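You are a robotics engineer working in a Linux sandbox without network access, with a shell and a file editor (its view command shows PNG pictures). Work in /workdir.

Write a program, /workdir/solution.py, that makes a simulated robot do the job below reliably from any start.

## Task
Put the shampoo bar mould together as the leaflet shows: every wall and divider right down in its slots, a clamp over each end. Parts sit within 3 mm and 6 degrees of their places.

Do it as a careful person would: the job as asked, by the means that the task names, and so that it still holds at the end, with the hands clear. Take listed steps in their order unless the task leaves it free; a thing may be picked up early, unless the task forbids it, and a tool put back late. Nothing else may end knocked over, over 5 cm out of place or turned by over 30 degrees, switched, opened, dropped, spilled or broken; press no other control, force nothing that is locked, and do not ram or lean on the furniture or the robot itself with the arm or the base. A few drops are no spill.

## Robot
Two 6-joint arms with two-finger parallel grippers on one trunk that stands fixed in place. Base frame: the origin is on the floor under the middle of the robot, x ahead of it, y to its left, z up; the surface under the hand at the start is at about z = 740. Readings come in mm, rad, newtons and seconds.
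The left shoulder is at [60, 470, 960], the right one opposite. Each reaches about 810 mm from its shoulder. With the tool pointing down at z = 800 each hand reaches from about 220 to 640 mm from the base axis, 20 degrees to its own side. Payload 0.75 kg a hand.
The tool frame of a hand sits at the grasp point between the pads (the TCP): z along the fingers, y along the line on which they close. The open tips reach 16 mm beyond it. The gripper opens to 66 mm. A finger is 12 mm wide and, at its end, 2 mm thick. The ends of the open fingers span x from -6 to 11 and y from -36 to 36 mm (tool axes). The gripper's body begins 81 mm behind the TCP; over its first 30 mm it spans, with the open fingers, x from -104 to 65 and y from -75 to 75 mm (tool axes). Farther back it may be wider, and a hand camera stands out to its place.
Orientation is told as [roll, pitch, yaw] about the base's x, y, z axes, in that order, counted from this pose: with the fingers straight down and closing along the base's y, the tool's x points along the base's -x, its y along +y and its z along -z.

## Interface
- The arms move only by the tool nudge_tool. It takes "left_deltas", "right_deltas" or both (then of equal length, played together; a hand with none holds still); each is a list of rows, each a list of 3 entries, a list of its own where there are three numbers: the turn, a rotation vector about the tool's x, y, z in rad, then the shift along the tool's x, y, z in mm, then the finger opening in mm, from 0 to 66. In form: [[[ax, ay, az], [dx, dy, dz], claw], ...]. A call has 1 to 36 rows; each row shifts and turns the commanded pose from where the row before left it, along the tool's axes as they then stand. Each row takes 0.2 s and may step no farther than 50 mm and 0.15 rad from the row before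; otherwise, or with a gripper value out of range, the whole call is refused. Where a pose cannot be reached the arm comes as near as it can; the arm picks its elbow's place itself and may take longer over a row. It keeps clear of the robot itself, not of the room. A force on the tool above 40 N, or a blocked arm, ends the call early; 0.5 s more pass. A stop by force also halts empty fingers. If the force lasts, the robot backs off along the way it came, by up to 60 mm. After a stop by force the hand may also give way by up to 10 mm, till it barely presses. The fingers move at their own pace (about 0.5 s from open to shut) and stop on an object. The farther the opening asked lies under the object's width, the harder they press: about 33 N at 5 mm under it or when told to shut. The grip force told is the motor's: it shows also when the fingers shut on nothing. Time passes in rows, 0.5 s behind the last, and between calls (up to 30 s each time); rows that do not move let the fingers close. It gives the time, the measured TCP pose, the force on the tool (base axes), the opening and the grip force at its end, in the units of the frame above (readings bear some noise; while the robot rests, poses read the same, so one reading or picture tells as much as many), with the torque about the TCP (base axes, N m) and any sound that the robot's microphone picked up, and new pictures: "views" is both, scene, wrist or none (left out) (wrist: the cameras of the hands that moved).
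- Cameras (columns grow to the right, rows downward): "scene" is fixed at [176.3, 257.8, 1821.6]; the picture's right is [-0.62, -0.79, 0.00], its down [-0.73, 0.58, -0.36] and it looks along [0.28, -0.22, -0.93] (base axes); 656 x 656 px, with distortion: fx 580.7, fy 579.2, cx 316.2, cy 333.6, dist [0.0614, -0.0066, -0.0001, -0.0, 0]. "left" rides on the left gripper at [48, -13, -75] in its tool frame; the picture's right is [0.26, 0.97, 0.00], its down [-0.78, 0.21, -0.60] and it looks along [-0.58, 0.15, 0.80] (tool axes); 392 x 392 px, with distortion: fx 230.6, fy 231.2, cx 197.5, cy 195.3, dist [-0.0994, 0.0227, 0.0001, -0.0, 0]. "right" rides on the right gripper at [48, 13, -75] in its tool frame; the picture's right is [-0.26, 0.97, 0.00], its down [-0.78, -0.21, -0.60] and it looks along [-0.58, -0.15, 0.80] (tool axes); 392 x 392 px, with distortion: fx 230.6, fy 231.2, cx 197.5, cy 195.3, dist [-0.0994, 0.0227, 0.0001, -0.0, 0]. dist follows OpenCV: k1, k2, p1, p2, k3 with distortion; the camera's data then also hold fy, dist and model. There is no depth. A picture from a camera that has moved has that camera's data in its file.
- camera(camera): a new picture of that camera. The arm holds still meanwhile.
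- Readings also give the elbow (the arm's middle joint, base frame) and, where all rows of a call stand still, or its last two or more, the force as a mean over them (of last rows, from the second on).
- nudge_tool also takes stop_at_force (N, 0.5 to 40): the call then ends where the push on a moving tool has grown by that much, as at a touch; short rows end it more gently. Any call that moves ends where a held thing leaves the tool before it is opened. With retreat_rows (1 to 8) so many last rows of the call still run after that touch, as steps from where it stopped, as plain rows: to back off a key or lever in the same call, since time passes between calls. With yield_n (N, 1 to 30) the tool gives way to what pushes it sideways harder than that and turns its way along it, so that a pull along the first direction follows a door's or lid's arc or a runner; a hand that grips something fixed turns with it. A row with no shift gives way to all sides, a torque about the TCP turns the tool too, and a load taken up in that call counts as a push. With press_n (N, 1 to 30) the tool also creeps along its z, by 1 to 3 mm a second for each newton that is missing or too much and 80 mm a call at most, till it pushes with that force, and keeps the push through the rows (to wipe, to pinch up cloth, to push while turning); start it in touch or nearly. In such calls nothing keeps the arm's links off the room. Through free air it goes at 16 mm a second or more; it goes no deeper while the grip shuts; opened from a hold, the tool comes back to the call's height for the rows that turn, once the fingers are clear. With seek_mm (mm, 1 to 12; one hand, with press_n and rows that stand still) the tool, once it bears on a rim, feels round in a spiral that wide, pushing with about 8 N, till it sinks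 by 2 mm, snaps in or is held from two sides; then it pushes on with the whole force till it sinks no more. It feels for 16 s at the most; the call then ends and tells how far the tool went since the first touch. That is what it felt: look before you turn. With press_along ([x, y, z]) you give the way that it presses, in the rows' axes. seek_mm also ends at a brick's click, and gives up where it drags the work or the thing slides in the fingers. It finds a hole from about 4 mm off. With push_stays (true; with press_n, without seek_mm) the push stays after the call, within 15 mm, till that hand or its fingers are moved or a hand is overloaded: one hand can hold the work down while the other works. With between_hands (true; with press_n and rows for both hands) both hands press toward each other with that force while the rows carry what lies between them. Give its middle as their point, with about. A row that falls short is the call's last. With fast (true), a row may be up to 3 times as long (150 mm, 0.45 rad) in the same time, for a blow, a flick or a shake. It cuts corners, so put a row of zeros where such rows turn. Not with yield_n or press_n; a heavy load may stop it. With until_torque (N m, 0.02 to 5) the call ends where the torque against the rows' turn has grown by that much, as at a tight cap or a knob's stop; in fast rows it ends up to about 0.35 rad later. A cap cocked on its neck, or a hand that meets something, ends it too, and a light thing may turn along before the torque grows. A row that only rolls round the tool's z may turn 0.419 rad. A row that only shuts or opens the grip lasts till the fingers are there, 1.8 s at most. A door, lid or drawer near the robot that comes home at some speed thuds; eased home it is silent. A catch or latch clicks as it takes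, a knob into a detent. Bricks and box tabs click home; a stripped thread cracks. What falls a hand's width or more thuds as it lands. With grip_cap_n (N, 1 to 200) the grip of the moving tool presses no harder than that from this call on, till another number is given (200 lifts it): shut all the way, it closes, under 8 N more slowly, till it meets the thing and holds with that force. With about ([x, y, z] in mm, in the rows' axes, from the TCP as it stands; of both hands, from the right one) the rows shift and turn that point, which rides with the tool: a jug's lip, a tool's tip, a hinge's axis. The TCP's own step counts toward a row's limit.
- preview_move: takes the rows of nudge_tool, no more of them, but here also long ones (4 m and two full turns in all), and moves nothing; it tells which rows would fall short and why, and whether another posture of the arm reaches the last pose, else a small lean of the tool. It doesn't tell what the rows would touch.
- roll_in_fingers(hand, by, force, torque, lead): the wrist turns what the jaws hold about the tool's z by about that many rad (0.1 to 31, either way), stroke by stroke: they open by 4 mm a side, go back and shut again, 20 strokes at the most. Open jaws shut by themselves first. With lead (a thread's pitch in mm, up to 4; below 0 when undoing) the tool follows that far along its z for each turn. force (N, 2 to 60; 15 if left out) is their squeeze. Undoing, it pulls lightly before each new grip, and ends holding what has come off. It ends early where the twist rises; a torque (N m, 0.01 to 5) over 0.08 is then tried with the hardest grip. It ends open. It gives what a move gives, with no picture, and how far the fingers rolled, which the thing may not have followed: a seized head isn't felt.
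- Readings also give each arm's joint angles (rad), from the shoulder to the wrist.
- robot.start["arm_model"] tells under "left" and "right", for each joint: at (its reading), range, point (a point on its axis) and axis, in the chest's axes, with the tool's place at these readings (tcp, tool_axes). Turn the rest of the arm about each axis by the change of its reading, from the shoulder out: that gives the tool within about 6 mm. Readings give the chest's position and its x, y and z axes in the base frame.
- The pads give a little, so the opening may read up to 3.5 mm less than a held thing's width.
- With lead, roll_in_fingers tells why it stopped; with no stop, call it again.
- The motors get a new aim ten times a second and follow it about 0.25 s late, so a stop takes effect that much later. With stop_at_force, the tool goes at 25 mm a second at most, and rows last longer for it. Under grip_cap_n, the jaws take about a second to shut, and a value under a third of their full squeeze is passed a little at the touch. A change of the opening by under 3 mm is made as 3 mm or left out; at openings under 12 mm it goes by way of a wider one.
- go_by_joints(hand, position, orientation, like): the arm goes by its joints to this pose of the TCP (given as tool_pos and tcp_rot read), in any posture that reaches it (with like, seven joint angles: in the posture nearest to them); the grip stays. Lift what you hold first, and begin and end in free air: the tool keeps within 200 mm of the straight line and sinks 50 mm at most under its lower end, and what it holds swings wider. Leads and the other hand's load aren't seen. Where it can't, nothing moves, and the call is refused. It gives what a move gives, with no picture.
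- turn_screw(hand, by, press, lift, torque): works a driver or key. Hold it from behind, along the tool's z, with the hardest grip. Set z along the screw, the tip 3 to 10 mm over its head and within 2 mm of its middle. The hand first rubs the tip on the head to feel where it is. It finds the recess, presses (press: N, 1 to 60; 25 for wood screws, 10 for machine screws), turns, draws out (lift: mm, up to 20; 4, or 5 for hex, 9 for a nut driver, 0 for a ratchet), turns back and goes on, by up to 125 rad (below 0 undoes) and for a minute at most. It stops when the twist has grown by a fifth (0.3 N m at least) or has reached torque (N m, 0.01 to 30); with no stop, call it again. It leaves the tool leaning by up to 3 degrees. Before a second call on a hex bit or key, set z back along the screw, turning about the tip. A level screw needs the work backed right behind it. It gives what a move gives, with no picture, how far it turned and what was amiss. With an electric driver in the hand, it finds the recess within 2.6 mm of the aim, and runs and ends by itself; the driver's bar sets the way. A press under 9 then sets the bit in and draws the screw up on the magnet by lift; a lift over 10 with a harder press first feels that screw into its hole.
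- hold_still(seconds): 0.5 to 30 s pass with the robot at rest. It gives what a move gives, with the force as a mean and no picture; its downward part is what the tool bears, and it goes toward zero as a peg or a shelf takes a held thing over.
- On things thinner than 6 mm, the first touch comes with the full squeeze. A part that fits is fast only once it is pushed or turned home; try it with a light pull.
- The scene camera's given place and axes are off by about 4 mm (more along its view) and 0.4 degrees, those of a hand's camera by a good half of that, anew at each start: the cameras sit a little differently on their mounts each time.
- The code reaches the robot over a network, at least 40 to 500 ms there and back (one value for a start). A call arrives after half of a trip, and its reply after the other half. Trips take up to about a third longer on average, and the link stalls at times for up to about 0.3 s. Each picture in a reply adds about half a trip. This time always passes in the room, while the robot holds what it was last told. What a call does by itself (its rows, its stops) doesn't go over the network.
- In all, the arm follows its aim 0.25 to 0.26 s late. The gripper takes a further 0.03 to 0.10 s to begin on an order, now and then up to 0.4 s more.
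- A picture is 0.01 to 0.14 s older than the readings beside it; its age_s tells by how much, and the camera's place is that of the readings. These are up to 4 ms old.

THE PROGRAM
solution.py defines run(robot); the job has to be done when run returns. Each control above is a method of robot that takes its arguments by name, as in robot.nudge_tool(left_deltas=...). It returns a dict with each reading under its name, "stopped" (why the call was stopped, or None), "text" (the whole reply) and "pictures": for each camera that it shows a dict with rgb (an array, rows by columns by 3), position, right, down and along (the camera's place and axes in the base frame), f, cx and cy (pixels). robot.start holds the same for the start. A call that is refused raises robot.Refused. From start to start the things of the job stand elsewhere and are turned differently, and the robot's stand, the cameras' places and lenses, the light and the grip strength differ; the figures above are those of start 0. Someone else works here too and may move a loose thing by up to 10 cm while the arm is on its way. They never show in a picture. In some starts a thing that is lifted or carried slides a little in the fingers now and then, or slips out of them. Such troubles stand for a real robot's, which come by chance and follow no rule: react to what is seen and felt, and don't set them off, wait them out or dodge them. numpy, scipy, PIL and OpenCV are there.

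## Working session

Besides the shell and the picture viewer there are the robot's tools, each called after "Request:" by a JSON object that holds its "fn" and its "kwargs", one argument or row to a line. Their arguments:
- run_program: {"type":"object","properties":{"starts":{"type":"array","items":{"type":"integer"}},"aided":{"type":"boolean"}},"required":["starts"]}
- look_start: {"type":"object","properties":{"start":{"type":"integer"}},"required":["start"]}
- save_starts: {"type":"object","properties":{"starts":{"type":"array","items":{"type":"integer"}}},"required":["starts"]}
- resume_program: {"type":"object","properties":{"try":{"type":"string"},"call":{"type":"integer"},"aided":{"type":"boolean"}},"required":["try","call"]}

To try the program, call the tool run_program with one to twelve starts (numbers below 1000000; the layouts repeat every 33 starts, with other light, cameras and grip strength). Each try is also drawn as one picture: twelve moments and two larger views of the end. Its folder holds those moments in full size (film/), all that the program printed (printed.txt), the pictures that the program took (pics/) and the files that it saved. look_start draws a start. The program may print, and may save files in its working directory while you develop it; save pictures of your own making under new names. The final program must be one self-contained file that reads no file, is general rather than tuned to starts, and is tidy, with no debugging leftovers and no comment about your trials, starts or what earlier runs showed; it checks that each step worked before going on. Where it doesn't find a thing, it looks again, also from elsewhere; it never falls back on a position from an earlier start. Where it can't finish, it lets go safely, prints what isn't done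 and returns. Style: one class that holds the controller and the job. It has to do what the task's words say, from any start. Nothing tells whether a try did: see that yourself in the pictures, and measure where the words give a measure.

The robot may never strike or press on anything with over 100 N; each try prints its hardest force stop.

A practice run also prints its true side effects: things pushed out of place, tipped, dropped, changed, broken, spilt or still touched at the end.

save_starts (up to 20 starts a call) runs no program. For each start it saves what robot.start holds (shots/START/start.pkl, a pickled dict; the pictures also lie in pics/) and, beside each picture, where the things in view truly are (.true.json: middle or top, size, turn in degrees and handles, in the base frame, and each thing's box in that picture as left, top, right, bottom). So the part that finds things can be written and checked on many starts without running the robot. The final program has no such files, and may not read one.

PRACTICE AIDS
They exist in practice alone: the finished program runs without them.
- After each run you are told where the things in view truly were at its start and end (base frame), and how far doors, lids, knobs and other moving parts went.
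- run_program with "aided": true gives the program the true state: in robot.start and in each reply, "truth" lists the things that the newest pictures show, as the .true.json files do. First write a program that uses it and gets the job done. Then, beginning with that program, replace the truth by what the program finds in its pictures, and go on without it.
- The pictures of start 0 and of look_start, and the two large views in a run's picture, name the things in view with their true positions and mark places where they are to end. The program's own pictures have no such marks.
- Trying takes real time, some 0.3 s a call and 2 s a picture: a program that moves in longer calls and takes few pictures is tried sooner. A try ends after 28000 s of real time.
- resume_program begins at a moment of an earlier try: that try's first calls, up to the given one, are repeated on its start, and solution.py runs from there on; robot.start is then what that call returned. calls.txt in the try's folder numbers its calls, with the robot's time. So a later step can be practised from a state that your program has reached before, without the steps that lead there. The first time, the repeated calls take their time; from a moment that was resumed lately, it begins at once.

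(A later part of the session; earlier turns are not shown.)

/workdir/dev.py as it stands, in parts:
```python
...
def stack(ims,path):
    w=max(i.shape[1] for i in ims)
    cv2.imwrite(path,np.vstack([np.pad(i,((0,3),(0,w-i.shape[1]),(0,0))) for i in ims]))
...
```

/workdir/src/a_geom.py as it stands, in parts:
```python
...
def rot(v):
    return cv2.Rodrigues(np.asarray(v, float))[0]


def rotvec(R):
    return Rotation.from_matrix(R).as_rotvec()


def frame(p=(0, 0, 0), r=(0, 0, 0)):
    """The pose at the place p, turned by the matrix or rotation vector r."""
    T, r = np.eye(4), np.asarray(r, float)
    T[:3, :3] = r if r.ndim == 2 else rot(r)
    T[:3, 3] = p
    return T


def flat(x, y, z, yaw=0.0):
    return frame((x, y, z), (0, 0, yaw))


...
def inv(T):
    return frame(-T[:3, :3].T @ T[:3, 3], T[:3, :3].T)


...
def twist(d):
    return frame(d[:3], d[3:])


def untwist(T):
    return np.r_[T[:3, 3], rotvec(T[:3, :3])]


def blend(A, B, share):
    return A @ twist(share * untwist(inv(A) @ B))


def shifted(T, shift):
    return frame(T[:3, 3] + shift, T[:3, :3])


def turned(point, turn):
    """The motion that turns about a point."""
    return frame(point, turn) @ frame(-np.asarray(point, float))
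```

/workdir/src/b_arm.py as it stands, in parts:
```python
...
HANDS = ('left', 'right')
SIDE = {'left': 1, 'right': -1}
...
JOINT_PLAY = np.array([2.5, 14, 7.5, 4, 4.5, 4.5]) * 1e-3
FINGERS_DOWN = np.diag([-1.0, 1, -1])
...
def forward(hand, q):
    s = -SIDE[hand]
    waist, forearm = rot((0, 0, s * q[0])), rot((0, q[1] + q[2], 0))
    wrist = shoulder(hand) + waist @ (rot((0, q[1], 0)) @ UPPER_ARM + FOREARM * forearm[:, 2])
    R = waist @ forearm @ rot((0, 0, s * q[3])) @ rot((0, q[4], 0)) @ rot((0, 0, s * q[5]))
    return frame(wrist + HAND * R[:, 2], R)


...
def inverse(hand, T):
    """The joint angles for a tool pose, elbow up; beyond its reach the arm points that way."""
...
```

```bash
cd /workdir
cat > src/e_motion.py <<'E'

class Trouble(Exception):
    """A step of the job did not work out."""


class MouldBuilder:
    """The controller of both arms and the job."""

    def __init__(self, robot):
        self.robot = robot
        self.reading = robot.start
        self.arms = {hand: NS(command=self.read_pose(hand), command_known=False, claw=66.0, way=np.zeros(6),
                              lag=np.stack([np.zeros(6), JOINT_PLAY], 1), doubt=np.tile(np.diag([8e-3, 2e-3]) ** 2, (6, 1, 1)),
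                              shift=np.zeros(3), turn=np.eye(3)) for hand in HANDS}

    # ------------------------------------------------------------ moving

    def read_pose(self, hand):
        R = Rotation.from_euler('xyz', self.reading[hand + '_tcp_rot']).as_matrix() @ FINGERS_DOWN
        return frame(self.reading[hand + '_tool_pos'], R)

    def pose(self, hand):
        """Where the tool truly is: its reading, put right by the newest pictures."""
        arm, T = self.arms[hand], self.read_pose(hand)
        return frame(T[:3, 3] + arm.shift, arm.turn @ T[:3, :3])

    def joints(self, hand, T):
        """The joint readings at which the tool is truly at T."""
        arm = self.arms[hand]
        return inverse(hand, frame(T[:3, 3] - arm.shift, arm.turn.T @ T[:3, :3]))

    def send(self, hand, commands):
        """Plays commanded poses, and tells whether all of them were played."""
        arm, rows = self.arms[hand], []
        for T in commands:
            start, d = arm.command, untwist(inv(arm.command) @ T)
            count = int(max(np.linalg.norm(d[:3]) / 45, np.linalg.norm(d[3:]) / 0.14)) + 1
            for k in range(1, count + 1):
                goal = start @ twist(d * k / count)
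                step = untwist(inv(arm.command) @ goal)
                rows.append([step[3:].tolist(), step[:3].tolist(), float(arm.claw)])
                arm.command = goal
        for k in range(0, len(rows), 36):
            self.reading = self.robot.nudge_tool(**{hand + '_deltas': rows[k:k + 36]})
            if self.reading['stopped'] or 'out of reach' in self.reading['text']:
                arm.command, arm.command_known = self.read_pose(hand), False
                return False
        return True

    def follow(self, hand, path, free=True):
        """Leads the tool through true poses. Each joint is commanded ahead by its sag and by its play."""
        arm = self.arms[hand]
        start = inverse(hand, self.read_pose(hand))
        aim = inverse(hand, arm.command)
        sag, play = arm.lag.T
        turning_point, way, commands = start, np.zeros(6), []
        for T in path:
            q = self.joints(hand, T)
            moves = (np.abs(q - turning_point) > 7e-4) | ((q - turning_point) * way > 0)
            way = np.where(moves, np.sign(q - turning_point), way)
            slack = np.where(moves, turning_point + sag + 0.8 * way * play, aim)
            if ((slack - aim) * way).max() > 6e-3 and not commands:
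                commands.append(np.where((slack - aim) * way > 0, slack, aim))
            turning_point = np.where(moves, q, turning_point)
            aim = np.where(moves, q + sag + way * play, aim)
            commands.append(aim)
        done = self.send(hand, [forward(hand, np.clip(c, *COMMAND_RANGE)) for c in commands])
        if done and free:
            self.learn_lag(hand, start, way)
        return done

    def learn_lag(self, hand, start, way):
        """One Kalman step on the sag and the play of each joint that has just moved in free air."""
        arm = self.arms[hand]
        q = inverse(hand, self.read_pose(hand))
        lag = inverse(hand, arm.command) - q
        arm.doubt += np.diag([1, 0.1]) * (8e-4 + 0.012 * np.linalg.norm(q - start)) ** 2
        for j in np.flatnonzero(way):
            h = np.array([1, way[j]])
            gain = arm.doubt[j] @ h / (h @ arm.doubt[j] @ h + 1.2e-3 ** 2)
            arm.lag[j] += gain * np.clip(lag[j] - h @ arm.lag[j], -0.03, 0.03)
            arm.doubt[j] -= np.outer(gain, h @ arm.doubt[j])
        arm.lag[:, 1] = np.clip(arm.lag[:, 1], 0.4 * JOINT_PLAY, 2 * JOINT_PLAY)

    def glide(self, hand, *goals, step=8.0, free=True):
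        """Moves along straight lines through the goals, by about step mm a row."""
        path, at = [], self.pose(hand)
        for goal in goals:
            d = untwist(inv(at) @ goal)
            count = int(max(np.linalg.norm(d[:3]), 200 * np.linalg.norm(d[3:])) / step) + 1
            path += [blend(at, goal, k / count) for k in range(1, count + 1)]
            at = goal
        return self.follow(hand, path, free)

    def settle(self, hand, goal, within=0.5, tries=4):
        """Goes to a pose in free air and corrects until the readings agree with it."""
        for _ in range(tries):
            miss = untwist(inv(goal) @ self.pose(hand))
            if np.linalg.norm(miss[:3]) < within and np.linalg.norm(miss[3:]) < 0.012 * within:
                break
            self.glide(hand, goal)

    def go_by_joints(self, hand, q):
        """Moves to joint angles by an absolute command, after which the commanded pose is known."""
        arm, T = self.arms[hand], forward(hand, q)
        angles = Rotation.from_matrix(T[:3, :3] @ FINGERS_DOWN).as_euler('xyz')
        try:
            self.reading = self.robot.go_by_joints(hand=hand, position=T[:3, 3].tolist(), orientation=angles.tolist(),
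                                                   like=np.insert(q, 2, 0).tolist())
        except self.robot.Refused:
            return False
        arm.command_known = not self.reading['stopped']
        arm.command = T if arm.command_known else self.read_pose(hand)
        return arm.command_known
E
sed -i 's/^JOINT_PLAY = .*/COMMAND_RANGE = np.array([[-3.04, -1.8, 0.205, -3.0, 0.1, -3.04], [3.04, 1.2205, 3.1, 3.0, 2.19, 3.04]])\nJOINT_PLAY = np.array([3, 15, 8, 3.5, 4, 4.5]) * 1e-3/' src/b_arm.py
cat src/a_geom.py src/b_arm.py src/e_motion.py > solution.py; cat >> solution.py <<'E'
def run(robot):
    f=lambda v:' '.join('%5.1f'%x for x in v)
    m=MouldBuilder(robot);rng=np.random.default_rng(0)
    for h,yaw in(('left',-55),('right',35)):
        A=rot((0,0,np.radians(yaw)))
        def rep(tag,T):
            M=m.pose(h);a=m.arms[h]
            print('%7s'%tag,'|dp',f((M[:3,3]-T[:3,3])@A),'|dr',f(rotvec(M[:3,:3]@T[:3,:3].T)@A*1e3),'|sag',f(a.lag[:,0]*1e3),'|play',f(a.lag[:,1]*1e3))
        P=flat(300,350*SIDE[h],950)@frame(r=FINGERS_DOWN)
        m.go_by_joints(h,inverse(h,P))
        for x,y,lean in((330,30,.25),(300,-40*SIDE[h],.45)):
            T=flat(x,y,850,np.radians(yaw))@frame(r=(0,-lean,0))@frame(r=FINGERS_DOWN)
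            m.glide(h,shifted(T,[0,0,60]),step=30);rep('travel',shifted(T,[0,0,60]))
            m.glide(h,T);rep('down',T)
            m.glide(h,T);rep('again',T)
            for k in range(4):
                T=shifted(T,np.r_[rng.normal(size=2)*2,-4])@frame(r=rng.normal(size=3)*.01)
                m.glide(h,T);rep('corr',T)
                m.glide(h,T);rep('again',T)
            T=shifted(T,[0,0,-6]);m.glide(h,T,step=3);rep('dn6',T)
            T=turned(T[:3,3]+A@[55,0,-50],A@[0,-.07,0])@shifted(T,A@[2,0,-3]);m.glide(h,T,step=3);rep('untilt',T)
            T=shifted(T,[0,0,-25]);m.glide(h,T,step=5);rep('dn25',T)
            T=shifted(T,[0,0,25]);m.glide(h,T,step=5);rep('up25',T)
            m.glide(h,shifted(T,[0,0,80]),P,step=30);rep('back',P)
E
```

```text
(no output)
```

Request:
{"fn": "run_program", "kwargs": {
  "starts": [6]
}}

```text
start 6: the program ran to its end; ended at 110 s after 66 calls; force stops 0; side effects: none; picture: runs/010_start6/film.png
truly, at the start (base frame, mm): mould base middle [521.0, -43.0, 752.0], turned -86.0 degrees; mould side middle [520.0, 275.0, 780.0], turned -90.0 degrees; mould end middle [657.0, -275.0, 774.0], turned -90.0 degrees; mould clamp middle [415.0, -326.0, 763.0], turned -92.0 degrees; mould side middle [585.0, 275.0, 780.0], turned -90.0 degrees; mould end middle [657.0, -419.0, 774.0], turned -90.0 degrees; mould clamp middle [365.0, 267.0, 763.0], turned -59.0 degrees; long divider middle [655.0, 275.0, 774.0], turned -90.0 degrees; short divider middle [522.0, -275.0, 780.0], turned -90.0 degrees; short divider middle [522.0, -419.0, 780.0], turned -90.0 degrees; short divider middle [587.0, -275.0, 780.0], turned -90.0 degrees; short divider middle [587.0, -419.0, 780.0], turned -90.0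 degrees; parts board middle [557.0, -347.0, 759.0], turned -90.0 degrees; parts board middle [555.0, 275.0, 759.0], turned -90.0 degrees
truly, at the end (base frame, mm): mould base middle [521.0, -43.0, 752.0], turned -86.0 degrees; mould side middle [520.0, 275.0, 780.0], turned -90.0 degrees; mould end middle [657.0, -275.0, 774.0], turned -90.0 degrees; mould clamp middle [415.0, -326.0, 763.0], turned -92.0 degrees; mould side middle [585.0, 275.0, 780.0], turned -90.0 degrees; mould end middle [657.0, -419.0, 774.0], turned -90.0 degrees; mould clamp middle [365.0, 267.0, 763.0], turned -59.0 degrees; long divider middle [655.0, 275.0, 774.0], turned -90.0 degrees; short divider middle [522.0, -275.0, 780.0], turned -90.0 degrees; short divider middle [522.0, -419.0, 780.0], turned -90.0 degrees; short divider middle [587.0, -275.0, 780.0], turned -90.0 degrees; short divider middle [587.0, -419.0, 780.0], turned -90.0 degrees; parts board middle [557.0, -347.0, 759.0], turned -90.0 degrees; parts board middle [555.0, 275.0, 759.0], turned -90.0 degrees; laundry tub middle [565.0, 566.0, 782.0], turned -90.0 degrees; teal t-shirt middle [556.0, -618.0, 776.0], its own corners (two of the hem, then the upper outer ends) [[570.0, -700.0, 746.0], [552.0, -631.0, 745.0], [660.0, -571.0, 745.0], [482.0, -675.0, 745.0]], the middle of its top edge [581.0, -540.0, 750.0], 19% lying open
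1.1 -13.2  -0.9   6.0  -3.4 |play   1.9  17.8   7.7   2.3   2.5   2.4
   up25 |dp   0.6   0.2   1.9 |dr   2.7  -0.9   2.4 |sag   0.7 -19.5 -12.1  -3.1   5.1  -0.0 |play   1.6  17.2   7.2   1.4   2.1   1.8
   back |dp   0.6   0.5   7.2 |dr  -6.3 -21.2   5.1 |sag  -3.2   0.9  -8.3  -0.0   0.8  -0.4 |play   2.0  15.2   7.6   1.7   1.6   1.8
 travel |dp  -1.8  -1.3 -13.5 |dr -10.9  23.0  -3.0 |sag  -2.2 -16.6 -10.4  -3.6   0.4  -0.5 |play   2.2  10.7   8.1   2.6   1.6   1.9
   down |dp   1.4  -0.8   0.6 |dr  -6.3  -0.0  -0.9 |sag  -1.5 -19.1  -6.2  -0.7  -4.2   0.2 |play   2.3  10.4  12.0   2.3   5.8   2.5
  again |dp  -0.3  -0.4  -1.9 |dr  -1.8   1.0  -2.7 |sag  -1.7 -20.5  -6.8   1.1  -3.6  -2.3 |play   2.3  11.8  11.7   4.0   5.6   1.8
   corr |dp   0.2  -0.4  -0.6 |dr   4.3   1.0   3.9 |sag   0.0 -20.5  -8.9  -2.0  -3.6   2.0 |play   2.5  11.8  11.2   5.6   5.6   2.7
  again |dp   2.5   0.6   2.9 |dr   4.3  -7.0   0.9 |sag   0.9 -20.0  -5.5  -2.1  -3.0   3.3 |play   2.6  12.1   8.5   5.6   6.1   2.9
   corr |dp   0.2  -0.3   0.9 |dr  -2.1  -2.0   0.4 |sag   0.9 -19.1  -5.5  -0.2  -3.7   2.9 |play   2.6  12.2   8.5   5.3   5.8   3.2
  again |dp  -0.2   2.5   0.0 |dr   6.8   3.2  -1.2 |sag   0.9 -20.7  -5.5  -5.1  -4.7   3.9 |play   2.6  12.0   8.5   2.7   6.4   2.8
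   corr |dp   0.2   1.6   0.8 |dr   9.8  -2.1   0.2 |sag   1.0 -19.5  -6.1  -8.7  -0.5   4.3 |play   2.6  12.1   8.3   3.7   5.4   3.0
  again |dp  -0.2  -0.8   0.3 |dr  -9.0  -4.1  -2.0 |sag   1.0 -19.4  -6.7  -1.3  -3.0  -1.2 |play   2.6  12.1   8.6   2.4   4.4   1.8
   corr |dp  -1.1   0.5  -1.4 |dr  -3.1   3.3   4.2 |sag  -0.2 -20.3  -7.3  -1.8  -3.4   0.7 |play   2.5  12.1   8.4   2.5   4.5   2.1
  again |dp   1.3   1.4   0.5 |dr   3.9  -5.8   2.7 |sag  -0.4 -21.0  -6.0  -0.7  -3.4   0.1 |play   2.8  12.5   7.8   2.3   4.5   2.0
    dn6 |dp   0.2   0.0   1.3 |dr   6.7  -1.9   4.0 |sag  -0.4 -18.6  -8.6  -3.4   1.5   3.5 |play   2.8  13.5   6.9   2.6   3.7   2.4
 untilt |dp   0.5   0.8   0.9 |dr   1.6   3.2  -6.6 |sag  -0.8 -20.5  -0.8 -10.1  -6.4   5.2 |play   2.7  13.8   7.8   3.3   4.5   2.5
   dn25 |dp  -0.8  -0.3  -0.9 |dr   0.6  -1.8   3.9 |sag  -0.8 -19.4  -6.5  -5.7  -0.5   2.3 |play   2.7  14.2   7.2   2.9   3.9   2.3
   up25 |dp  -0.3  -0.3  -1.8 |dr  -5.4   0.4   2.4 |sag  -0.8 -21.7  -6.7  -2.5  -0.7   1.4 |play   2.7  15.0   7.4   4.6   3.8   2.8
   back |dp   0.7  -0.6   5.0 |dr  -1.2 -17.5   2.1 |sag   1.8  -7.4  -4.2  -3.9  -1.7   6.4 |play   2.4  13.6   7.6   4.4   3.7   2.2
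```

```bash
cd /workdir; cat $(ls -d runs/* | tail -1)/printed.txt
```

```text
 travel |dp  -5.6  -2.3 -12.7 |dr   2.1  31.0  -6.6 |sag  -4.6 -13.9 -13.4  -0.5  -1.0   1.7 |play   2.6  13.7   9.2   3.5   3.9   4.3
   down |dp   0.3   1.6  -1.0 |dr   1.9   9.0   7.4 |sag  -3.4 -19.3  -8.2   1.2  -7.5  -1.9 |play   1.6  13.2  13.7   2.0   8.0   1.8
  again |dp  -0.7   1.2  -2.8 |dr  -2.9   2.0   3.2 |sag  -1.7 -20.8 -10.5  -0.8  -4.6  -0.8 |play   2.9  14.7  12.8   1.4   6.9   1.8
   corr |dp   4.8   0.4   3.9 |dr   2.7 -16.1  -1.9 |sag  -1.7 -20.8  -4.7   1.2  -2.6  -0.9 |play   2.9  14.7   8.1   2.2   6.4   1.8
  again |dp  -2.2  -0.1  -1.6 |dr  -1.2   7.9   1.1 |sag  -1.7 -20.8  -6.8   0.2  -4.2  -0.9 |play   2.9  14.7   7.1   2.0   5.2   1.8
   corr |dp   0.7   1.8   0.3 |dr  -2.3  -4.3  -2.4 |sag   1.6 -20.4  -7.4  -3.2  -1.7   6.0 |play   1.9  14.5   7.0   1.5   4.3   1.8
  again |dp   0.3  -0.0   0.5 |dr   1.5  -1.2  -1.4 |sag   1.3 -20.1  -7.0  -2.2  -1.8   6.0 |play   1.8  14.7   6.8   1.4   4.3   1.8
   corr |dp  -0.1  -0.7   0.0 |dr  -4.2  -2.3   0.2 |sag   1.4 -19.3  -8.8  -5.5   0.7   7.6 |play   1.8  14.8   6.4   2.1   3.6   2.2
  again |dp  -0.5  -0.6   0.1 |dr   0.4   2.9   0.5 |sag   1.4 -19.3  -8.3  -5.0  -1.3   6.5 |play   1.8  14.8   6.2   2.0   2.8   2.0
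   corr |dp   0.3  -0.7   0.2 |dr  -0.4   2.7   0.0 |sag   0.6 -20.2  -6.2  -5.3  -3.9   6.0 |play   1.7  14.7   5.7   2.1   3.7   2.2
  again |dp   1.2   0.9  -0.1 |dr   6.5  -2.2  -0.2 |sag   0.3 -21.5  -4.3  -5.3  -3.7   3.5 |play   1.8  15.4   6.5   2.1   3.7   2.9
    dn6 |dp  -0.4  -0.4   0.2 |dr   1.6  -1.3  -4.5 |sag   0.3 -20.5  -5.8  -4.5  -2.6   4.8 |play   1.8  15.8   6.1   2.4   3.5   2.7
 untilt |dp   0.3   0.1   1.4 |dr   1.2  -1.3   4.0 |sag  -0.2 -18.9  -4.8  -1.3  -4.6  -0.7 |play   1.8  15.5   6.3   1.8   3.7   1.8
   dn25 |dp  -0.8   0.3  -0.6 |dr   4.9   0.8  -1.7 |sag  -1.0 -18.6  -6.9   4.5  -3.7  -4.0 |play   2.1  15.6   6.0   1.4   3.6   3.0
   up25 |dp  -0.0  -0.4  -0.3 |dr   1.1   2.7  -4.0 |sag  -1.4 -19.6  -5.4   4.1  -5.8  -1.3 |play   2.1  15.9   5.4   1.4   2.7   2.6
   back |dp   1.1   0.6   4.6 |dr   9.1 -23.5  -2.1 |sag   0.6  -2.8  -6.8   0.9   1.4   3.9 |play   1.9  14.2   5.2   1.4   3.4   2.1
 travel |dp  -3.2  -1.6 -11.5 |dr  -0.0  23.0   3.9 |sag  -2.2 -16.0 -11.9  -0.7   0.9  -2.7 |play   1.3  11.2   6.4   1.4   3.5   2.7
   down |dp   1.1  -0.2   1.3 |dr  -0.0  -5.0  -3.1 |sag  -2.0 -15.3 -11.1  -0.9   3.0  -0.9 |play   1.2  11.3   7.2   1.6   3.3   4.4
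  again |dp  -0.1   0.8  -0.3 |dr  -0.0   0.0   6.9 |sag  -2.0 -15.2 -11.6  -0.9   3.2  -5.2 |play   1.2  11.3   6.9   1.6   3.4   2.4
   corr |dp   0.7   0.7  -0.3 |dr   0.9  -3.6  -1.6 |sag  -1.3 -15.6 -12.2  -0.1   5.6  -4.3 |play   1.7  11.2   6.8   1.4   2.1   1.8
  again |dp  -0.3   0.8  -1.5 |dr   2.8   5.4  -2.8 |sag  -0.7 -15.6 -11.0  -0.7   3.7  -1.7 |play   2.0  11.2   5.9   1.4   1.6   3.2
   corr |dp   0.1   0.3   0.7 |dr  -0.3  -1.0  -1.7 |sag  -0.3 -14.6 -11.0  -1.7   3.9   0.3 |play   2.1  11.3   5.9   1.8   1.6   3.6
  again |dp   0.2   0.2   0.5 |dr   1.5  -1.0  -2.8 |sag  -0.1 -14.2 -11.0  -1.5   3.9   1.8 |play   2.1  11.4   5.9   1.8   1.6   3.9
   corr |dp  -0.1  -0.3  -0.9 |dr   0.1   0.5  -1.2 |sag  -0.3 -15.0 -11.1  -1.6   3.9   2.1 |play   2.1  11.3   5.9   1.8   1.6   3.9
  again |dp   0.4  -0.3  -0.8 |dr   1.0  -1.5  -0.8 |sag  -0.3 -16.2 -11.1  -1.6   5.5   2.1 |play   2.1  12.4   5.9   1.8   2.1   3.9
   corr |dp  -0.4   0.4  -0.5 |dr  -1.0   0.3   0.5 |sag   0.2 -15.9 -12.9  -2.3   6.8   2.6 |play   1.8  12.5   6.2   1.5   2.3   3.7
  again |dp   0.9   0.2   0.5 |dr  -1.0   0.3   0.5 |sag   0.7 -15.9 -10.3  -3.8   5.2   4.0 |play   2.0  12.5   5.8   2.1   2.1   4.3
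    dn6 |dp  -0.2   0.7  -0.4 |dr   0.8   0.2   3.4 |sag   0.9 -16.0 -11.0  -2.0   5.4   1.3 |play   2.1  12.5   5.5   1.7   1.9   3.8
 untilt |dp  -0.4  -0.2  -3.4 |dr   1.6  11.2  -0.2 |sag   0.8 -22.5  -5.2  -7.3  -1.9   6.7 |play   2.1  14.0   6.3   2.3   2.9   4.4
   dn25 |dp  -0.9  -0.8   0.2 |dr   0.4   1.2   2.3 |sag   0.8 -21.4  -6.6  -4.0  -3.5   0.7 |play   2.1  14.4   6.1   1.9   3.1   3.7
   up25 |dp  -0.4  -0.5  -0.6 |dr   4.6  -2.9  -3.3 |sag  -0.9 -21.3  -9.0   3.3  -0.6  -4.3 |play   2.6  14.4   7.2   5.4   4.4   6.2
   back |dp   1.3  -1.4   3.6 |dr   6.6 -21.8  -7.1 |sag  -4.2  -5.0 -13.0  -1.2   7.4   0.6 |play   3.0  12.7   6.8   5.0   5.2   5.7
 travel |dp  -5.4  -0.5 -15.4 |dr -16.6  26.9   4.2 |sag  -3.9 -15.2 -16.9   1.6   3.1  -0.9 |play   2.6  13.6   9.6   3.4   4.3   4.6
   down |dp   1.0  -0.6  -0.5 |dr  -3.9   2.0  -2.9 |sag  -3.5 -19.6 -12.2   3.7  -0.7  -1.9 |play   2.2  13.1  13.8   3.1   7.7   3.7
  again |dp  -0.4  -0.9  -4.6 |dr   3.9   4.0  -0.9 |sag  -2.0 -21.7 -15.9   0.8   4.4  -0.5 |play   3.4  15.2  12.3   1.4   5.7   2.5
   corr |dp   1.1   1.7   4.0 |dr   2.7  -3.8  -3.4 |sag  -3.1 -20.9 -10.1   0.8  -0.0  -3.0 |play   3.2  15.5   8.5   1.4   2.7   1.8
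  again |dp   0.6  -2.7  -1.3 |dr   0.8   1.2  -1.9 |sag  -0.4 -20.6 -12.7   0.8   2.3  -1.2 |play   1.7  15.6   7.0   1.4   1.6   1.8
   corr |dp  -0.2   1.1   0.9 |dr  -0.8  -1.5   6.6 |sag  -1.6 -19.9 -12.2   1.2   2.0   1.7 |play   1.4  15.7   6.9   1.4   1.6   2.6
  again |dp   0.3  -1.4  -0.7 |dr  -2.7   2.5  -1.8 |sag  -0.6 -20.9 -11.3   1.2   2.0   1.9 |play   1.2  15.5   7.3   1.4   1.6   2.6
   corr |dp  -0.0   1.0   0.7 |dr   0.9  -0.5  -5.0 |sag  -1.4 -20.9  -9.6   1.5   0.3  -1.4 |play   1.4  15.5   7.8   1.5   2.3   4.3
  again |dp   0.1  -0.2   0.2 |dr  -1.0   2.5   3.6 |sag  -1.0 -20.9  -8.0   1.5  -1.6   1.3 |play   1.3  15.5   8.0   1.5   2.7   3.5
   corr |dp  -0.0  -1.3  -0.3 |dr   3.4   1.1  -4.6 |sag   0.7 -19.4 -10.8  -0.5   0.3   0.8 |play   2.0  15.7   7.7   2.2   2.5   3.3
  again |dp  -0.1   0.2  -1.0 |dr   0.5   2.1  -0.3 |sag   0.7 -20.6 -10.1  -1.3   0.0   1.0 |play   2.0  15.6   7.3   2.3   2.3   3.3
    dn6 |dp  -0.1   0.5  -0.5 |dr  -3.4   2.1  -2.2 |sag   0.7 -22.7  -7.3  -0.2  -2.9  -0.8 |play   2.0  15.4   8.3   2.2   3.4   2.6
 untilt |dp   0.3   0.5  -0.8 |dr   2.7   2.1   0.4 |sag   1.3 -24.8  -4.5  -3.8  -3.2   1.7 |play   2.1  16.1   8.6   2.6   3.4   2.9
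   dn25 |dp  -0.8   0.6   0.3 |dr   3.6  -6.9  -0.3 |sag  -0.1 -21.1 -13.2  -0.9   6.0  -3.4 |play   1.9  17.8   7.7   2.3   2.5   2.4
   up25 |dp   0.6   0.2   1.9 |dr   2.7  -0.9   2.4 |sag   0.7 -19.5 -12.1  -3.1   5.1  -0.0 |play   1.6  17.2   7.2   1.4   2.1   1.8
   back |dp   0.6   0.5   7.2 |dr  -6.3 -21.2   5.1 |sag  -3.2   0.9  -8.3  -0.0   0.8  -0.4 |play   2.0  15.2   7.6   1.7   1.6   1.8
 travel |dp  -1.8  -1.3 -13.5 |dr -10.9  23.0  -3.0 |sag  -2.2 -16.6 -10.4  -3.6   0.4  -0.5 |play   2.2  10.7   8.1   2.6   1.6   1.9
   down |dp   1.4  -0.8   0.6 |dr  -6.3  -0.0  -0.9 |sag  -1.5 -19.1  -6.2  -0.7  -4.2   0.2 |play   2.3  10.4  12.0   2.3   5.8   2.5
  again |dp  -0.3  -0.4  -1.9 |dr  -1.8   1.0  -2.7 |sag  -1.7 -20.5  -6.8   1.1  -3.6  -2.3 |play   2.3  11.8  11.7   4.0   5.6   1.8
   corr |dp   0.2  -0.4  -0.6 |dr   4.3   1.0   3.9 |sag   0.0 -20.5  -8.9  -2.0  -3.6   2.0 |play   2.5  11.8  11.2   5.6   5.6   2.7
  again |dp   2.5   0.6   2.9 |dr   4.3  -7.0   0.9 |sag   0.9 -20.0  -5.5  -2.1  -3.0   3.3 |play   2.6  12.1   8.5   5.6   6.1   2.9
   corr |dp   0.2  -0.3   0.9 |dr  -2.1  -2.0   0.4 |sag   0.9 -19.1  -5.5  -0.2  -3.7   2.9 |play   2.6  12.2   8.5   5.3   5.8   3.2
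  again |dp  -0.2   2.5   0.0 |dr   6.8   3.2  -1.2 |sag   0.9 -20.7  -5.5  -5.1  -4.7   3.9 |play   2.6  12.0   8.5   2.7   6.4   2.8
   corr |dp   0.2   1.6   0.8 |dr   9.8  -2.1   0.2 |sag   1.0 -19.5  -6.1  -8.7  -0.5   4.3 |play   2.6  12.1   8.3   3.7   5.4   3.0
  again |dp  -0.2  -0.8   0.3 |dr  -9.0  -4.1  -2.0 |sag   1.0 -19.4  -6.7  -1.3  -3.0  -1.2 |play   2.6  12.1   8.6   2.4   4.4   1.8
   corr |dp  -1.1   0.5  -1.4 |dr  -3.1   3.3   4.2 |sag  -0.2 -20.3  -7.3  -1.8  -3.4   0.7 |play   2.5  12.1   8.4   2.5   4.5   2.1
  again |dp   1.3   1.4   0.5 |dr   3.9  -5.8   2.7 |sag  -0.4 -21.0  -6.0  -0.7  -3.4   0.1 |play   2.8  12.5   7.8   2.3   4.5   2.0
    dn6 |dp   0.2   0.0   1.3 |dr   6.7  -1.9   4.0 |sag  -0.4 -18.6  -8.6  -3.4   1.5   3.5 |play   2.8  13.5   6.9   2.6   3.7   2.4
 untilt |dp   0.5   0.8   0.9 |dr   1.6   3.2  -6.6 |sag  -0.8 -20.5  -0.8 -10.1  -6.4   5.2 |play   2.7  13.8   7.8   3.3   4.5   2.5
   dn25 |dp  -0.8  -0.3  -0.9 |dr   0.6  -1.8   3.9 |sag  -0.8 -19.4  -6.5  -5.7  -0.5   2.3 |play   2.7  14.2   7.2   2.9   3.9   2.3
   up25 |dp  -0.3  -0.3  -1.8 |dr  -5.4   0.4   2.4 |sag  -0.8 -21.7  -6.7  -2.5  -0.7   1.4 |play   2.7  15.0   7.4   4.6   3.8   2.8
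   back |dp   0.7  -0.6   5.0 |dr  -1.2 -17.5   2.1 |sag   1.8  -7.4  -4.2  -3.9  -1.7   6.4 |play   2.4  13.6   7.6   4.4   3.7   2.2
```

```bash
cd /workdir; cat src/a_geom.py src/b_arm.py src/e_motion.py > solution.py; cat >> solution.py <<'E'
def run(robot):
    f=lambda v:' '.join('%5.1f'%x for x in v)
    m=MouldBuilder(robot);h='left';A=rot((0,0,np.radians(-55)))
    T=flat(330,30,850,np.radians(-55))@frame(r=(0,-.25,0))@frame(r=FINGERS_DOWN)
    def rep(tag,C):
        M=m.pose(h);r=m.reading;qr=np.array(r[h+'_joint angles'])[[0,1,3,4,5,6]]
        print('%5s'%tag,'|dp',f((M[:3,3]-C[:3,3])@A),'|dr',f(rotvec(M[:3,:3]@C[:3,:3].T)@A*1e3),'|c-r',f((inverse(h,C)-qr)*1e3),'|F',f(np.array(r[h+'_contact_force'])@A),'|M',f(np.array(r[h+'_ft_torque'])@A*100))
    m.go_by_joints(h,inverse(h,T))
    for name,d,n in(('y',[0,1.,0,0,0,0],14),('x',[1.,0,0,0,0,0],14),('rz',[0,0,0,0,0,.002],16),('ry',[0,0,0,0,.002,0],16),('rx',[0,0,0,.002,0,0],16)):
        d=np.array(d,float)
        for k in range(n):
            s=d*(8 if k==0 else 1)
            T=frame(T[:3,3]+A@s[:3],rot(A@s[3:])@T[:3,:3]);m.send(h,[T]);rep(name+str(k),T)
E
```

```text
(no output)
```

Request:
{"fn": "run_program", "kwargs": {
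  "starts": [6],
  "aided": true
}}

```text
start 6: the program ran to its end; ended at 70 s after 77 calls; force stops 0; side effects: none; picture: runs/011_start6/film.png
truly, at the start (base frame, mm): mould base middle [521.0, -43.0, 752.0], turned -86.0 degrees; mould side middle [520.0, 275.0, 780.0], turned -90.0 degrees; mould end middle [657.0, -275.0, 774.0], turned -90.0 degrees; mould clamp middle [415.0, -326.0, 763.0], turned -92.0 degrees; mould side middle [585.0, 275.0, 780.0], turned -90.0 degrees; mould end middle [657.0, -419.0, 774.0], turned -90.0 degrees; mould clamp middle [365.0, 267.0, 763.0], turned -59.0 degrees; long divider middle [655.0, 275.0, 774.0], turned -90.0 degrees; short divider middle [522.0, -275.0, 780.0], turned -90.0 degrees; short divider middle [522.0, -419.0, 780.0], turned -90.0 degrees; short divider middle [587.0, -275.0, 780.0], turned -90.0 degrees; short divider middle [587.0, -419.0, 780.0], turned -90.0 degrees; parts board middle [557.0, -347.0, 759.0], turned -90.0 degrees; parts board middle [555.0, 275.0, 759.0], turned -90.0 degrees
truly, at the end (base frame, mm): mould base middle [521.0, -43.0, 752.0], turned -86.0 degrees; mould side middle [520.0, 275.0, 780.0], turned -90.0 degrees; mould end middle [657.0, -275.0, 774.0], turned -90.0 degrees; mould clamp middle [415.0, -326.0, 763.0], turned -92.0 degrees; mould side middle [585.0, 275.0, 780.0], turned -90.0 degrees; mould end middle [657.0, -419.0, 774.0], turned -90.0 degrees; mould clamp middle [365.0, 267.0, 763.0], turned -59.0 degrees; long divider middle [655.0, 275.0, 774.0], turned -90.0 degrees; short divider middle [522.0, -275.0, 780.0], turned -90.0 degrees; short divider middle [522.0, -419.0, 780.0], turned -90.0 degrees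; short divider middle [587.0, -275.0, 780.0], turned -90.0 degrees; short divider middle [587.0, -419.0, 780.0], turned -90.0 degrees; parts board middle [555.0, 275.0, 759.0], turned -90.0 degrees; parts board middle [557.0, -347.0, 759.0], turned -90.0 degrees
 |dr   4.3  14.3  -0.6 |c-r   1.1  -5.0 -14.9   3.4   3.2   1.4 |F -10.5   0.4   1.4 |M  -5.2 -19.6  -4.0
 ry14 |dp  -4.4   1.3  -6.8 |dr   4.3  12.3  -0.6 |c-r   1.1  -3.8 -17.3   3.5   6.4   1.3 |F  -9.9   1.0   1.0 |M  -1.3 -21.1   0.0
 ry15 |dp  -4.3   1.4  -6.1 |dr   4.0  16.2  -0.6 |c-r   1.1  -4.7 -12.6   5.6  -0.4  -0.8 |F -11.4   0.3   1.2 |M  -2.2 -24.1  -1.0
  rx0 |dp  -4.3   1.6  -6.4 |dr  -2.3  19.7   1.4 |c-r   3.4  -7.3  -8.1  -3.3  -6.5   3.4 |F -11.7   1.0   0.3 |M  -6.8 -18.4   2.0
  rx1 |dp  -4.3   1.5  -6.3 |dr  -2.4  21.8  -0.1 |c-r   4.2  -7.3  -6.2  -3.9  -6.3   5.3 |F -11.0  -0.1   1.5 |M  -4.0 -17.9   3.0
  rx2 |dp  -4.2   1.8  -6.3 |dr  -0.4  19.9   0.6 |c-r   3.0  -7.2  -6.2  -1.5  -6.2   4.2 |F  -8.1   0.6   1.7 |M  -6.7  -2.6   6.0
  rx3 |dp  -4.1   1.7  -6.3 |dr  -2.4  19.9   0.7 |c-r   3.7  -7.1  -6.3  -4.1  -6.1   6.1 |F  -7.5   1.0   0.9 |M  -6.0  -6.8   1.0
  rx4 |dp  -4.0   2.1  -6.4 |dr   0.5  20.1   1.7 |c-r   3.5  -7.1  -5.3  -0.7  -5.9   3.0 |F  -8.9   1.0   1.3 |M  -6.1 -10.4   4.0
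  rx5 |dp  -3.9   2.1  -6.4 |dr  -1.5  20.1   1.7 |c-r   4.3  -9.0  -5.4  -3.3  -5.8   4.9 |F  -8.3   1.0   1.0 |M -10.7  -8.4   4.0
  rx6 |dp  -3.8   0.9  -6.5 |dr   1.5  18.3   2.7 |c-r   1.1  -8.9  -5.5   1.0  -5.6  -2.2 |F  -8.9   0.4   1.4 |M  -4.1  -9.3   2.0
  rx7 |dp  -3.8   0.8  -6.5 |dr  -0.5  18.3   2.7 |c-r   1.9  -8.9  -5.5  -1.6  -5.4  -0.3 |F  -4.0   0.0   1.6 |M  -4.3   4.3   7.0
  rx8 |dp  -3.7   0.7  -6.6 |dr  -2.5  18.3   2.7 |c-r   2.7  -8.8  -5.6  -4.2  -5.3   1.6 |F  -4.7   1.1   1.5 |M  -4.4   0.7   1.0
  rx9 |dp  -3.7   1.3  -6.6 |dr  -0.6  18.5   5.5 |c-r   1.5  -8.7  -5.7   0.2  -5.1  -1.5 |F  -3.4   0.9   1.5 |M  -7.3   8.8   2.0
 rx10 |dp  -3.7   0.9  -6.7 |dr  -2.6  18.5   3.5 |c-r   2.3  -8.7  -5.8  -2.4  -4.9   0.4 |F  -3.2   0.7   2.1 |M  -3.3   2.3   0.0
 rx11 |dp  -3.5   1.5  -6.7 |dr   0.3  18.7   4.5 |c-r   3.0  -8.6  -5.8  -2.0  -4.8   0.3 |F  -2.7  -0.5   2.9 |M  -3.8   5.1   1.0
 rx12 |dp  -3.5   1.0  -6.7 |dr  -1.7  18.6   4.5 |c-r   2.8  -8.5  -5.9  -2.6  -4.6   0.2 |F  -3.7  -0.7   1.7 |M  -4.9   3.4  -3.0
 rx13 |dp  -3.5   0.9  -6.7 |dr  -3.7  18.6   4.6 |c-r   3.6  -8.4  -6.0  -5.2  -4.4   2.1 |F  -3.2  -0.4   2.5 |M  -8.5   3.5   5.0
 rx14 |dp  -3.5   1.5  -6.7 |dr  -1.7  17.8   5.3 |c-r   2.4  -8.3  -6.0  -2.8  -4.2   1.0 |F  -4.5   0.9   1.7 |M  -9.8   6.9   2.0
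 rx15 |dp  -3.4   0.6  -6.7 |dr  -4.7  16.8   3.2 |c-r   3.2 -10.2  -6.1  -5.4  -4.0   0.9 |F  -4.2   0.1   1.9 |M  -7.6   6.6   2.0
```

```bash
cd /workdir; head -60 $(ls -d runs/* | tail -1)/printed.txt
```

```text
   y0 |dp  -5.5   0.1 -18.2 |dr   4.9  40.0   1.1 |c-r  -2.3 -34.3  -1.6   6.1  -6.1  -5.2 |F  12.2  -0.2  -4.7 |M   5.2  23.2  -4.0
   y1 |dp  -5.7  -0.5 -18.5 |dr   4.9  39.0  -1.9 |c-r  -3.4 -34.4  -3.4   4.9  -2.3  -1.8 |F  12.7  -1.0  -4.2 |M  11.1  22.8  -1.0
   y2 |dp  -5.5  -1.1 -18.1 |dr   4.9  39.0  -1.9 |c-r  -3.6 -32.6  -3.1   5.6  -2.4  -4.4 |F  12.4  -1.5  -3.8 |M  10.2  11.1  -4.0
   y3 |dp  -5.5  -0.7 -17.9 |dr   4.9  37.0  -1.9 |c-r  -3.7 -32.7  -2.9   4.3  -2.5  -4.0 |F   8.5  -0.4  -4.6 |M   6.7   2.6  -6.0
   y4 |dp  -5.3  -0.6 -17.4 |dr   4.9  37.0  -1.9 |c-r  -2.9 -32.8  -2.7   5.0  -2.7  -2.5 |F   7.8  -1.3  -3.6 |M   7.1  -3.8  -3.0
   y5 |dp  -5.2  -0.8 -17.5 |dr   4.9  37.0  -1.9 |c-r  -3.0 -31.9  -2.5   3.8  -2.8  -4.1 |F   7.9  -0.3  -4.7 |M   8.0  -0.7  -2.0
   y6 |dp  -5.2  -0.7 -17.3 |dr   4.9  37.0  -0.9 |c-r  -3.2 -32.0  -2.3   4.5  -2.9  -4.7 |F   6.8  -0.2  -3.4 |M   7.5  14.3   0.0
   y7 |dp  -5.2  -1.6 -17.2 |dr   4.9  37.0  -1.9 |c-r  -5.3 -32.1  -2.1   5.2  -3.0  -5.2 |F  11.3  -0.7  -3.3 |M  10.2  19.7  -7.0
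   y8 |dp  -5.2  -1.0 -17.1 |dr   4.9  37.0   0.1 |c-r  -4.4 -32.2  -1.9   4.9  -3.1  -4.8 |F  10.3   0.1  -3.9 |M   5.7  20.4   0.0
   y9 |dp  -5.2  -1.1 -17.1 |dr   4.9  37.0   0.1 |c-r  -4.6 -32.3  -2.8   5.7  -3.2  -5.4 |F   6.4   0.3  -3.7 |M   2.9   4.1  -4.0
  y10 |dp  -5.2  -1.2 -16.9 |dr   3.9  35.0  -1.1 |c-r  -2.7 -30.4  -2.6   4.4  -3.3  -4.0 |F   5.7   0.9  -3.6 |M   4.5   2.9  -2.0
  y11 |dp  -5.2  -1.0 -16.8 |dr   3.9  35.0  -1.1 |c-r  -3.9 -30.5  -2.5   5.1  -3.3  -5.5 |F   5.6  -0.7  -3.5 |M   6.9  -2.4   1.0
  y12 |dp  -5.2  -1.7 -16.7 |dr   3.9  35.0  -1.1 |c-r  -6.0 -30.6  -2.3   5.8  -3.4  -6.1 |F   8.3  -1.0  -3.2 |M  10.4   6.1  -6.0
  y13 |dp  -4.8  -0.5 -16.5 |dr   3.9  35.0  -1.1 |c-r  -2.2 -30.6  -2.2   4.6  -3.5  -3.7 |F   8.1   0.3  -3.3 |M   8.9  14.5  -2.0
   x0 |dp  -6.3  -0.7  -8.9 |dr   3.9  19.0  -0.1 |c-r  -2.5  -6.9 -18.4   4.8   4.0  -2.3 |F  -9.5  -0.3   0.3 |M   3.2 -18.1   1.0
   x1 |dp  -5.0  -0.8  -6.6 |dr   2.9  16.0  -1.3 |c-r  -2.6  -5.9 -13.8   4.8   1.4  -2.4 |F -11.0   0.5   0.8 |M   5.6 -19.8  -2.0
   x2 |dp  -4.7  -0.8  -6.8 |dr   2.9  16.0  -1.3 |c-r  -2.6  -5.9 -13.2   4.9  -0.2  -2.5 |F  -9.9  -0.4   1.8 |M   3.4 -19.5  -2.0
   x3 |dp  -4.6  -0.7  -7.0 |dr   2.9  16.0  -1.3 |c-r  -2.7  -6.9 -11.6   4.9   1.1  -2.6 |F  -9.7   0.3   0.9 |M   6.8 -18.2   0.0
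   x4 |dp  -5.0  -0.5  -7.1 |dr   2.9  16.0  -1.3 |c-r  -2.7  -4.9 -14.0   4.9   1.5  -2.6 |F  -9.9   0.5   0.8 |M   5.1 -20.6  -4.0
   x5 |dp  -4.6  -0.8  -7.3 |dr   2.9  16.0  -1.3 |c-r  -2.8  -5.8 -12.4   3.0   0.9  -2.7 |F -11.0   0.4   1.6 |M   2.0 -23.3  -3.0
   x6 |dp  -5.4  -0.7  -7.3 |dr   2.9  16.0  -1.3 |c-r  -2.8  -4.8 -17.9   3.0   3.4  -2.8 |F -10.0   0.0   0.3 |M   5.6 -23.4  -4.0
   x7 |dp  -5.3  -0.8  -7.6 |dr   2.9  18.0  -1.4 |c-r  -2.9  -4.8 -16.4   3.0   1.8  -2.9 |F -10.1  -0.1   1.7 |M   4.7 -22.9  -1.0
   x8 |dp  -5.4  -0.7  -7.0 |dr   2.9  18.0  -1.4 |c-r  -2.9  -5.7 -14.9   3.1   1.2  -2.9 |F -10.5   0.7   0.5 |M   2.5 -22.5  -1.0
   x9 |dp  -5.2  -0.9  -7.6 |dr   2.9  18.0  -1.4 |c-r  -2.9  -5.6 -15.4   3.1   1.7  -3.0 |F -10.9   0.1   1.0 |M   5.0 -24.2   2.0
  x10 |dp  -5.1  -0.7  -7.0 |dr   2.9  18.0  -1.4 |c-r  -3.0  -4.6 -14.0   3.1   0.2  -3.1 |F -10.5  -0.5   1.5 |M   2.2 -24.7  -5.0
  x11 |dp  -4.9  -0.8  -6.3 |dr   2.9  18.0  -1.4 |c-r  -3.0  -4.5 -12.5   3.1  -0.4  -3.1 |F -10.5  -0.2   2.0 |M   6.6 -25.4  -3.0
  x12 |dp  -4.6  -0.6  -6.6 |dr   2.9  18.0  -1.4 |c-r  -3.1  -5.4 -13.1   3.2  -1.9  -3.2 |F -10.7  -0.1   0.5 |M   3.7 -20.9  -1.0
  x13 |dp  -5.1  -0.5  -6.9 |dr   2.9  18.0  -1.4 |c-r  -2.1  -4.3 -14.7   3.2   0.6  -3.3 |F -10.2  -0.3   1.0 |M  10.3 -21.9  -4.0
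  rz0 |dp  -4.9  -1.0  -6.8 |dr  -2.2  17.0  -4.5 |c-r  -0.5  -4.2 -14.8  -3.5   0.8   7.5 |F  -8.3   0.7   1.3 |M   7.6  -6.6  -2.0
  rz1 |dp  -4.8  -1.0  -6.8 |dr  -2.2  17.0  -6.5 |c-r  -0.3  -4.2 -12.9  -4.2   0.9  10.1 |F  -8.9  -0.3   1.6 |M   3.2  -5.9  -4.0
  rz2 |dp  -4.3   0.1  -6.4 |dr   0.7  16.0  -0.8 |c-r  -0.1  -5.2 -11.9   2.1  -0.1  -0.3 |F -10.8   0.4   0.5 |M  -4.3 -20.2   4.0
  rz3 |dp  -4.2   0.2  -6.4 |dr   0.6  16.0  -2.8 |c-r   0.1  -5.1 -11.9   1.3  -0.0   2.3 |F  -8.2   0.8   1.5 |M  -2.3  -3.3   3.0
  rz4 |dp  -4.1   0.2  -6.5 |dr   2.6  16.1  -4.3 |c-r   0.3  -5.1 -11.9   0.6  -0.0   4.9 |F  -7.6   0.9   1.1 |M  -7.6  -5.7   4.0
  rz5 |dp  -4.1   0.2  -6.5 |dr   2.6  16.1  -6.3 |c-r   0.5  -5.1 -12.0  -0.1   0.0   7.5 |F  -6.2   0.2   1.4 |M  -4.8  -1.6  -1.0
  rz6 |dp  -4.9   0.2  -6.7 |dr   1.4  21.0  -0.6 |c-r   0.7  -5.1 -10.0   0.2  -5.9   3.1 |F -10.6   0.4   0.8 |M  -9.7 -22.5   4.0
  rz7 |dp  -4.8   0.2  -6.7 |dr   1.3  21.0  -2.6 |c-r   0.9  -7.1 -10.0  -0.5  -5.9   5.6 |F -10.0   0.0  -0.3 |M  -7.4 -19.3   0.0
  rz8 |dp  -4.6   0.3  -6.7 |dr   1.3  21.0  -4.6 |c-r   1.1  -7.1  -8.1  -1.2  -6.8   8.2 |F -10.0   0.0   1.5 |M  -6.3 -21.2   3.0
  rz9 |dp  -3.6   0.5  -6.6 |dr  -0.5  15.0   0.9 |c-r   1.3  -7.1  -8.1  -1.9   0.2   2.8 |F  -1.6   0.0   1.8 |M  -5.1  20.6  -2.0
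 rz10 |dp  -3.5   0.5  -6.8 |dr  -0.5  15.0  -1.1 |c-r   1.5  -7.0  -8.1  -2.6   0.3   5.4 |F   0.5  -0.1   3.0 |M  -7.9  16.5   1.0
 rz11 |dp  -3.6   0.5  -6.9 |dr  -0.5  15.0  -3.1 |c-r   1.7  -7.0  -8.2  -3.4   0.3   8.0 |F   0.5   1.0   2.5 |M  -4.5  21.5  -1.0
 rz12 |dp  -3.7   0.4  -7.0 |dr  -0.6  15.0  -5.1 |c-r   1.9  -7.0 -10.2  -4.1   0.4  10.6 |F  -0.1   0.3   2.2 |M  -4.3  20.1   3.0
 rz13 |dp  -4.5   0.7  -6.7 |dr  -2.8  20.9  -0.5 |c-r   2.1  -7.0  -8.2  -4.8  -6.5   4.2 |F -10.7  -0.3   0.7 |M -10.2 -23.3   5.0
 rz14 |dp  -4.4   0.6  -6.7 |dr  -2.8  20.9  -2.5 |c-r   2.3  -7.0  -6.3  -5.5  -6.5   6.8 |F  -9.9  -0.2  -0.1 |M  -4.8 -17.4   5.0
 rz15 |dp  -4.3   0.6  -6.7 |dr  -2.9  20.9  -4.5 |c-r   2.5  -6.9  -6.3  -6.2  -6.4   9.4 |F  -9.1   0.5   0.7 |M -10.4 -18.3   4.0
  ry0 |dp  -5.0   1.6  -7.0 |dr   3.3  18.2  -2.9 |c-r   2.4  -5.4 -14.6   1.8  -0.7   4.2 |F -10.8   0.5   1.1 |M   0.9 -21.4  -1.0
  ry1 |dp  -4.5   1.5  -6.2 |dr   3.3  18.2  -2.9 |c-r   2.4  -4.3 -11.9   2.0  -0.5   4.1 |F -11.3   0.2   0.5 |M   3.4 -19.5  -1.0
  ry2 |dp  -4.4   1.5  -6.2 |dr   3.3  14.2  -2.9 |c-r   2.3  -3.2 -14.2   2.1   2.7   3.9 |F -10.9   0.2   0.6 |M   5.1 -20.6  -2.0
  ry3 |dp  -4.4   1.5  -6.7 |dr   3.1  17.2  -3.0 |c-r   1.3  -6.1 -10.5   2.2  -1.0   3.8 |F -10.0   0.3   0.7 |M   1.0 -17.8  -2.0
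  ry4 |dp  -4.3   1.5  -6.7 |dr   3.1  15.2  -3.0 |c-r   1.3  -5.0 -12.9   2.3   2.2   3.7 |F  -9.6   0.7   0.1 |M  -3.8 -19.3   0.0
  ry5 |dp  -4.3   1.5  -6.7 |dr   3.1  13.2  -3.0 |c-r   1.3  -4.9 -14.2   2.5   5.4   3.5 |F  -9.7   0.2   2.1 |M  -0.0 -12.2   0.0
  ry6 |dp  -5.1   1.4  -7.4 |dr   2.8  18.2  -1.0 |c-r   1.3  -3.8 -14.5   2.6   1.6   2.4 |F -10.7   0.6   0.7 |M  -2.8 -24.9  -2.0
  ry7 |dp  -4.7   1.4  -7.0 |dr   2.8  16.2  -1.0 |c-r   1.2  -4.7 -14.8   2.7   2.8   2.3 |F -12.0   0.2   1.3 |M   1.0 -17.8  -4.0
  ry8 |dp  -4.6   1.3  -7.0 |dr   2.8  14.2  -1.0 |c-r   1.2  -3.6 -15.2   2.8   6.1   2.1 |F -10.4  -0.2   0.7 |M  -3.3 -22.1   0.0
  ry9 |dp  -4.1   1.4  -6.4 |dr   4.5  17.3  -0.6 |c-r   1.2  -7.5  -7.5   2.9  -2.7   2.0 |F -12.0   0.2   0.6 |M  -0.5 -21.6   0.0
 ry10 |dp  -4.0   1.4  -6.4 |dr   4.5  15.3  -0.6 |c-r   1.2  -6.3  -9.9   3.1   0.5   1.8 |F  -8.5   0.3   0.6 |M   0.2  -1.4   0.0
 ry11 |dp  -3.8   1.4  -6.4 |dr   4.5  13.3  -0.6 |c-r   1.2  -5.2 -12.2   3.2   3.7   1.7 |F  -7.8   0.1   0.9 |M  -1.8  -6.1  -1.0
 ry12 |dp  -4.6   1.3  -6.8 |dr   4.3  16.3  -0.6 |c-r   1.1  -6.1 -12.6   3.3  -0.1   1.6 |F -11.7   0.0   0.3 |M  -0.8 -23.8  -1.0
 ry13 |dp  -4.5   1.4  -6.8 |dr   4.3  14.3  -0.6 |c-r   1.1  -5.0 -14.9   3.4   3.2   1.4 |F -10.5   0.4   1.4 |M  -5.2 -19.6  -4.0
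 ry14 |dp  -4.4   1.3  -6.8 |dr   4.3  12.3  -0.6 |c-r   1.1  -3.8 -17.3   3.5   6.4   1.3 |F  -9.9   1.0   1.0 |M  -1.3 -21.1   0.0
 ry15 |dp  -4.3   1.4  -6.1 |dr   4.0  16.2  -0.6 |c-r   1.1  -4.7 -12.6   5.6  -0.4  -0.8 |F -11.4   0.3   1.2 |M  -2.2 -24.1  -1.0
```

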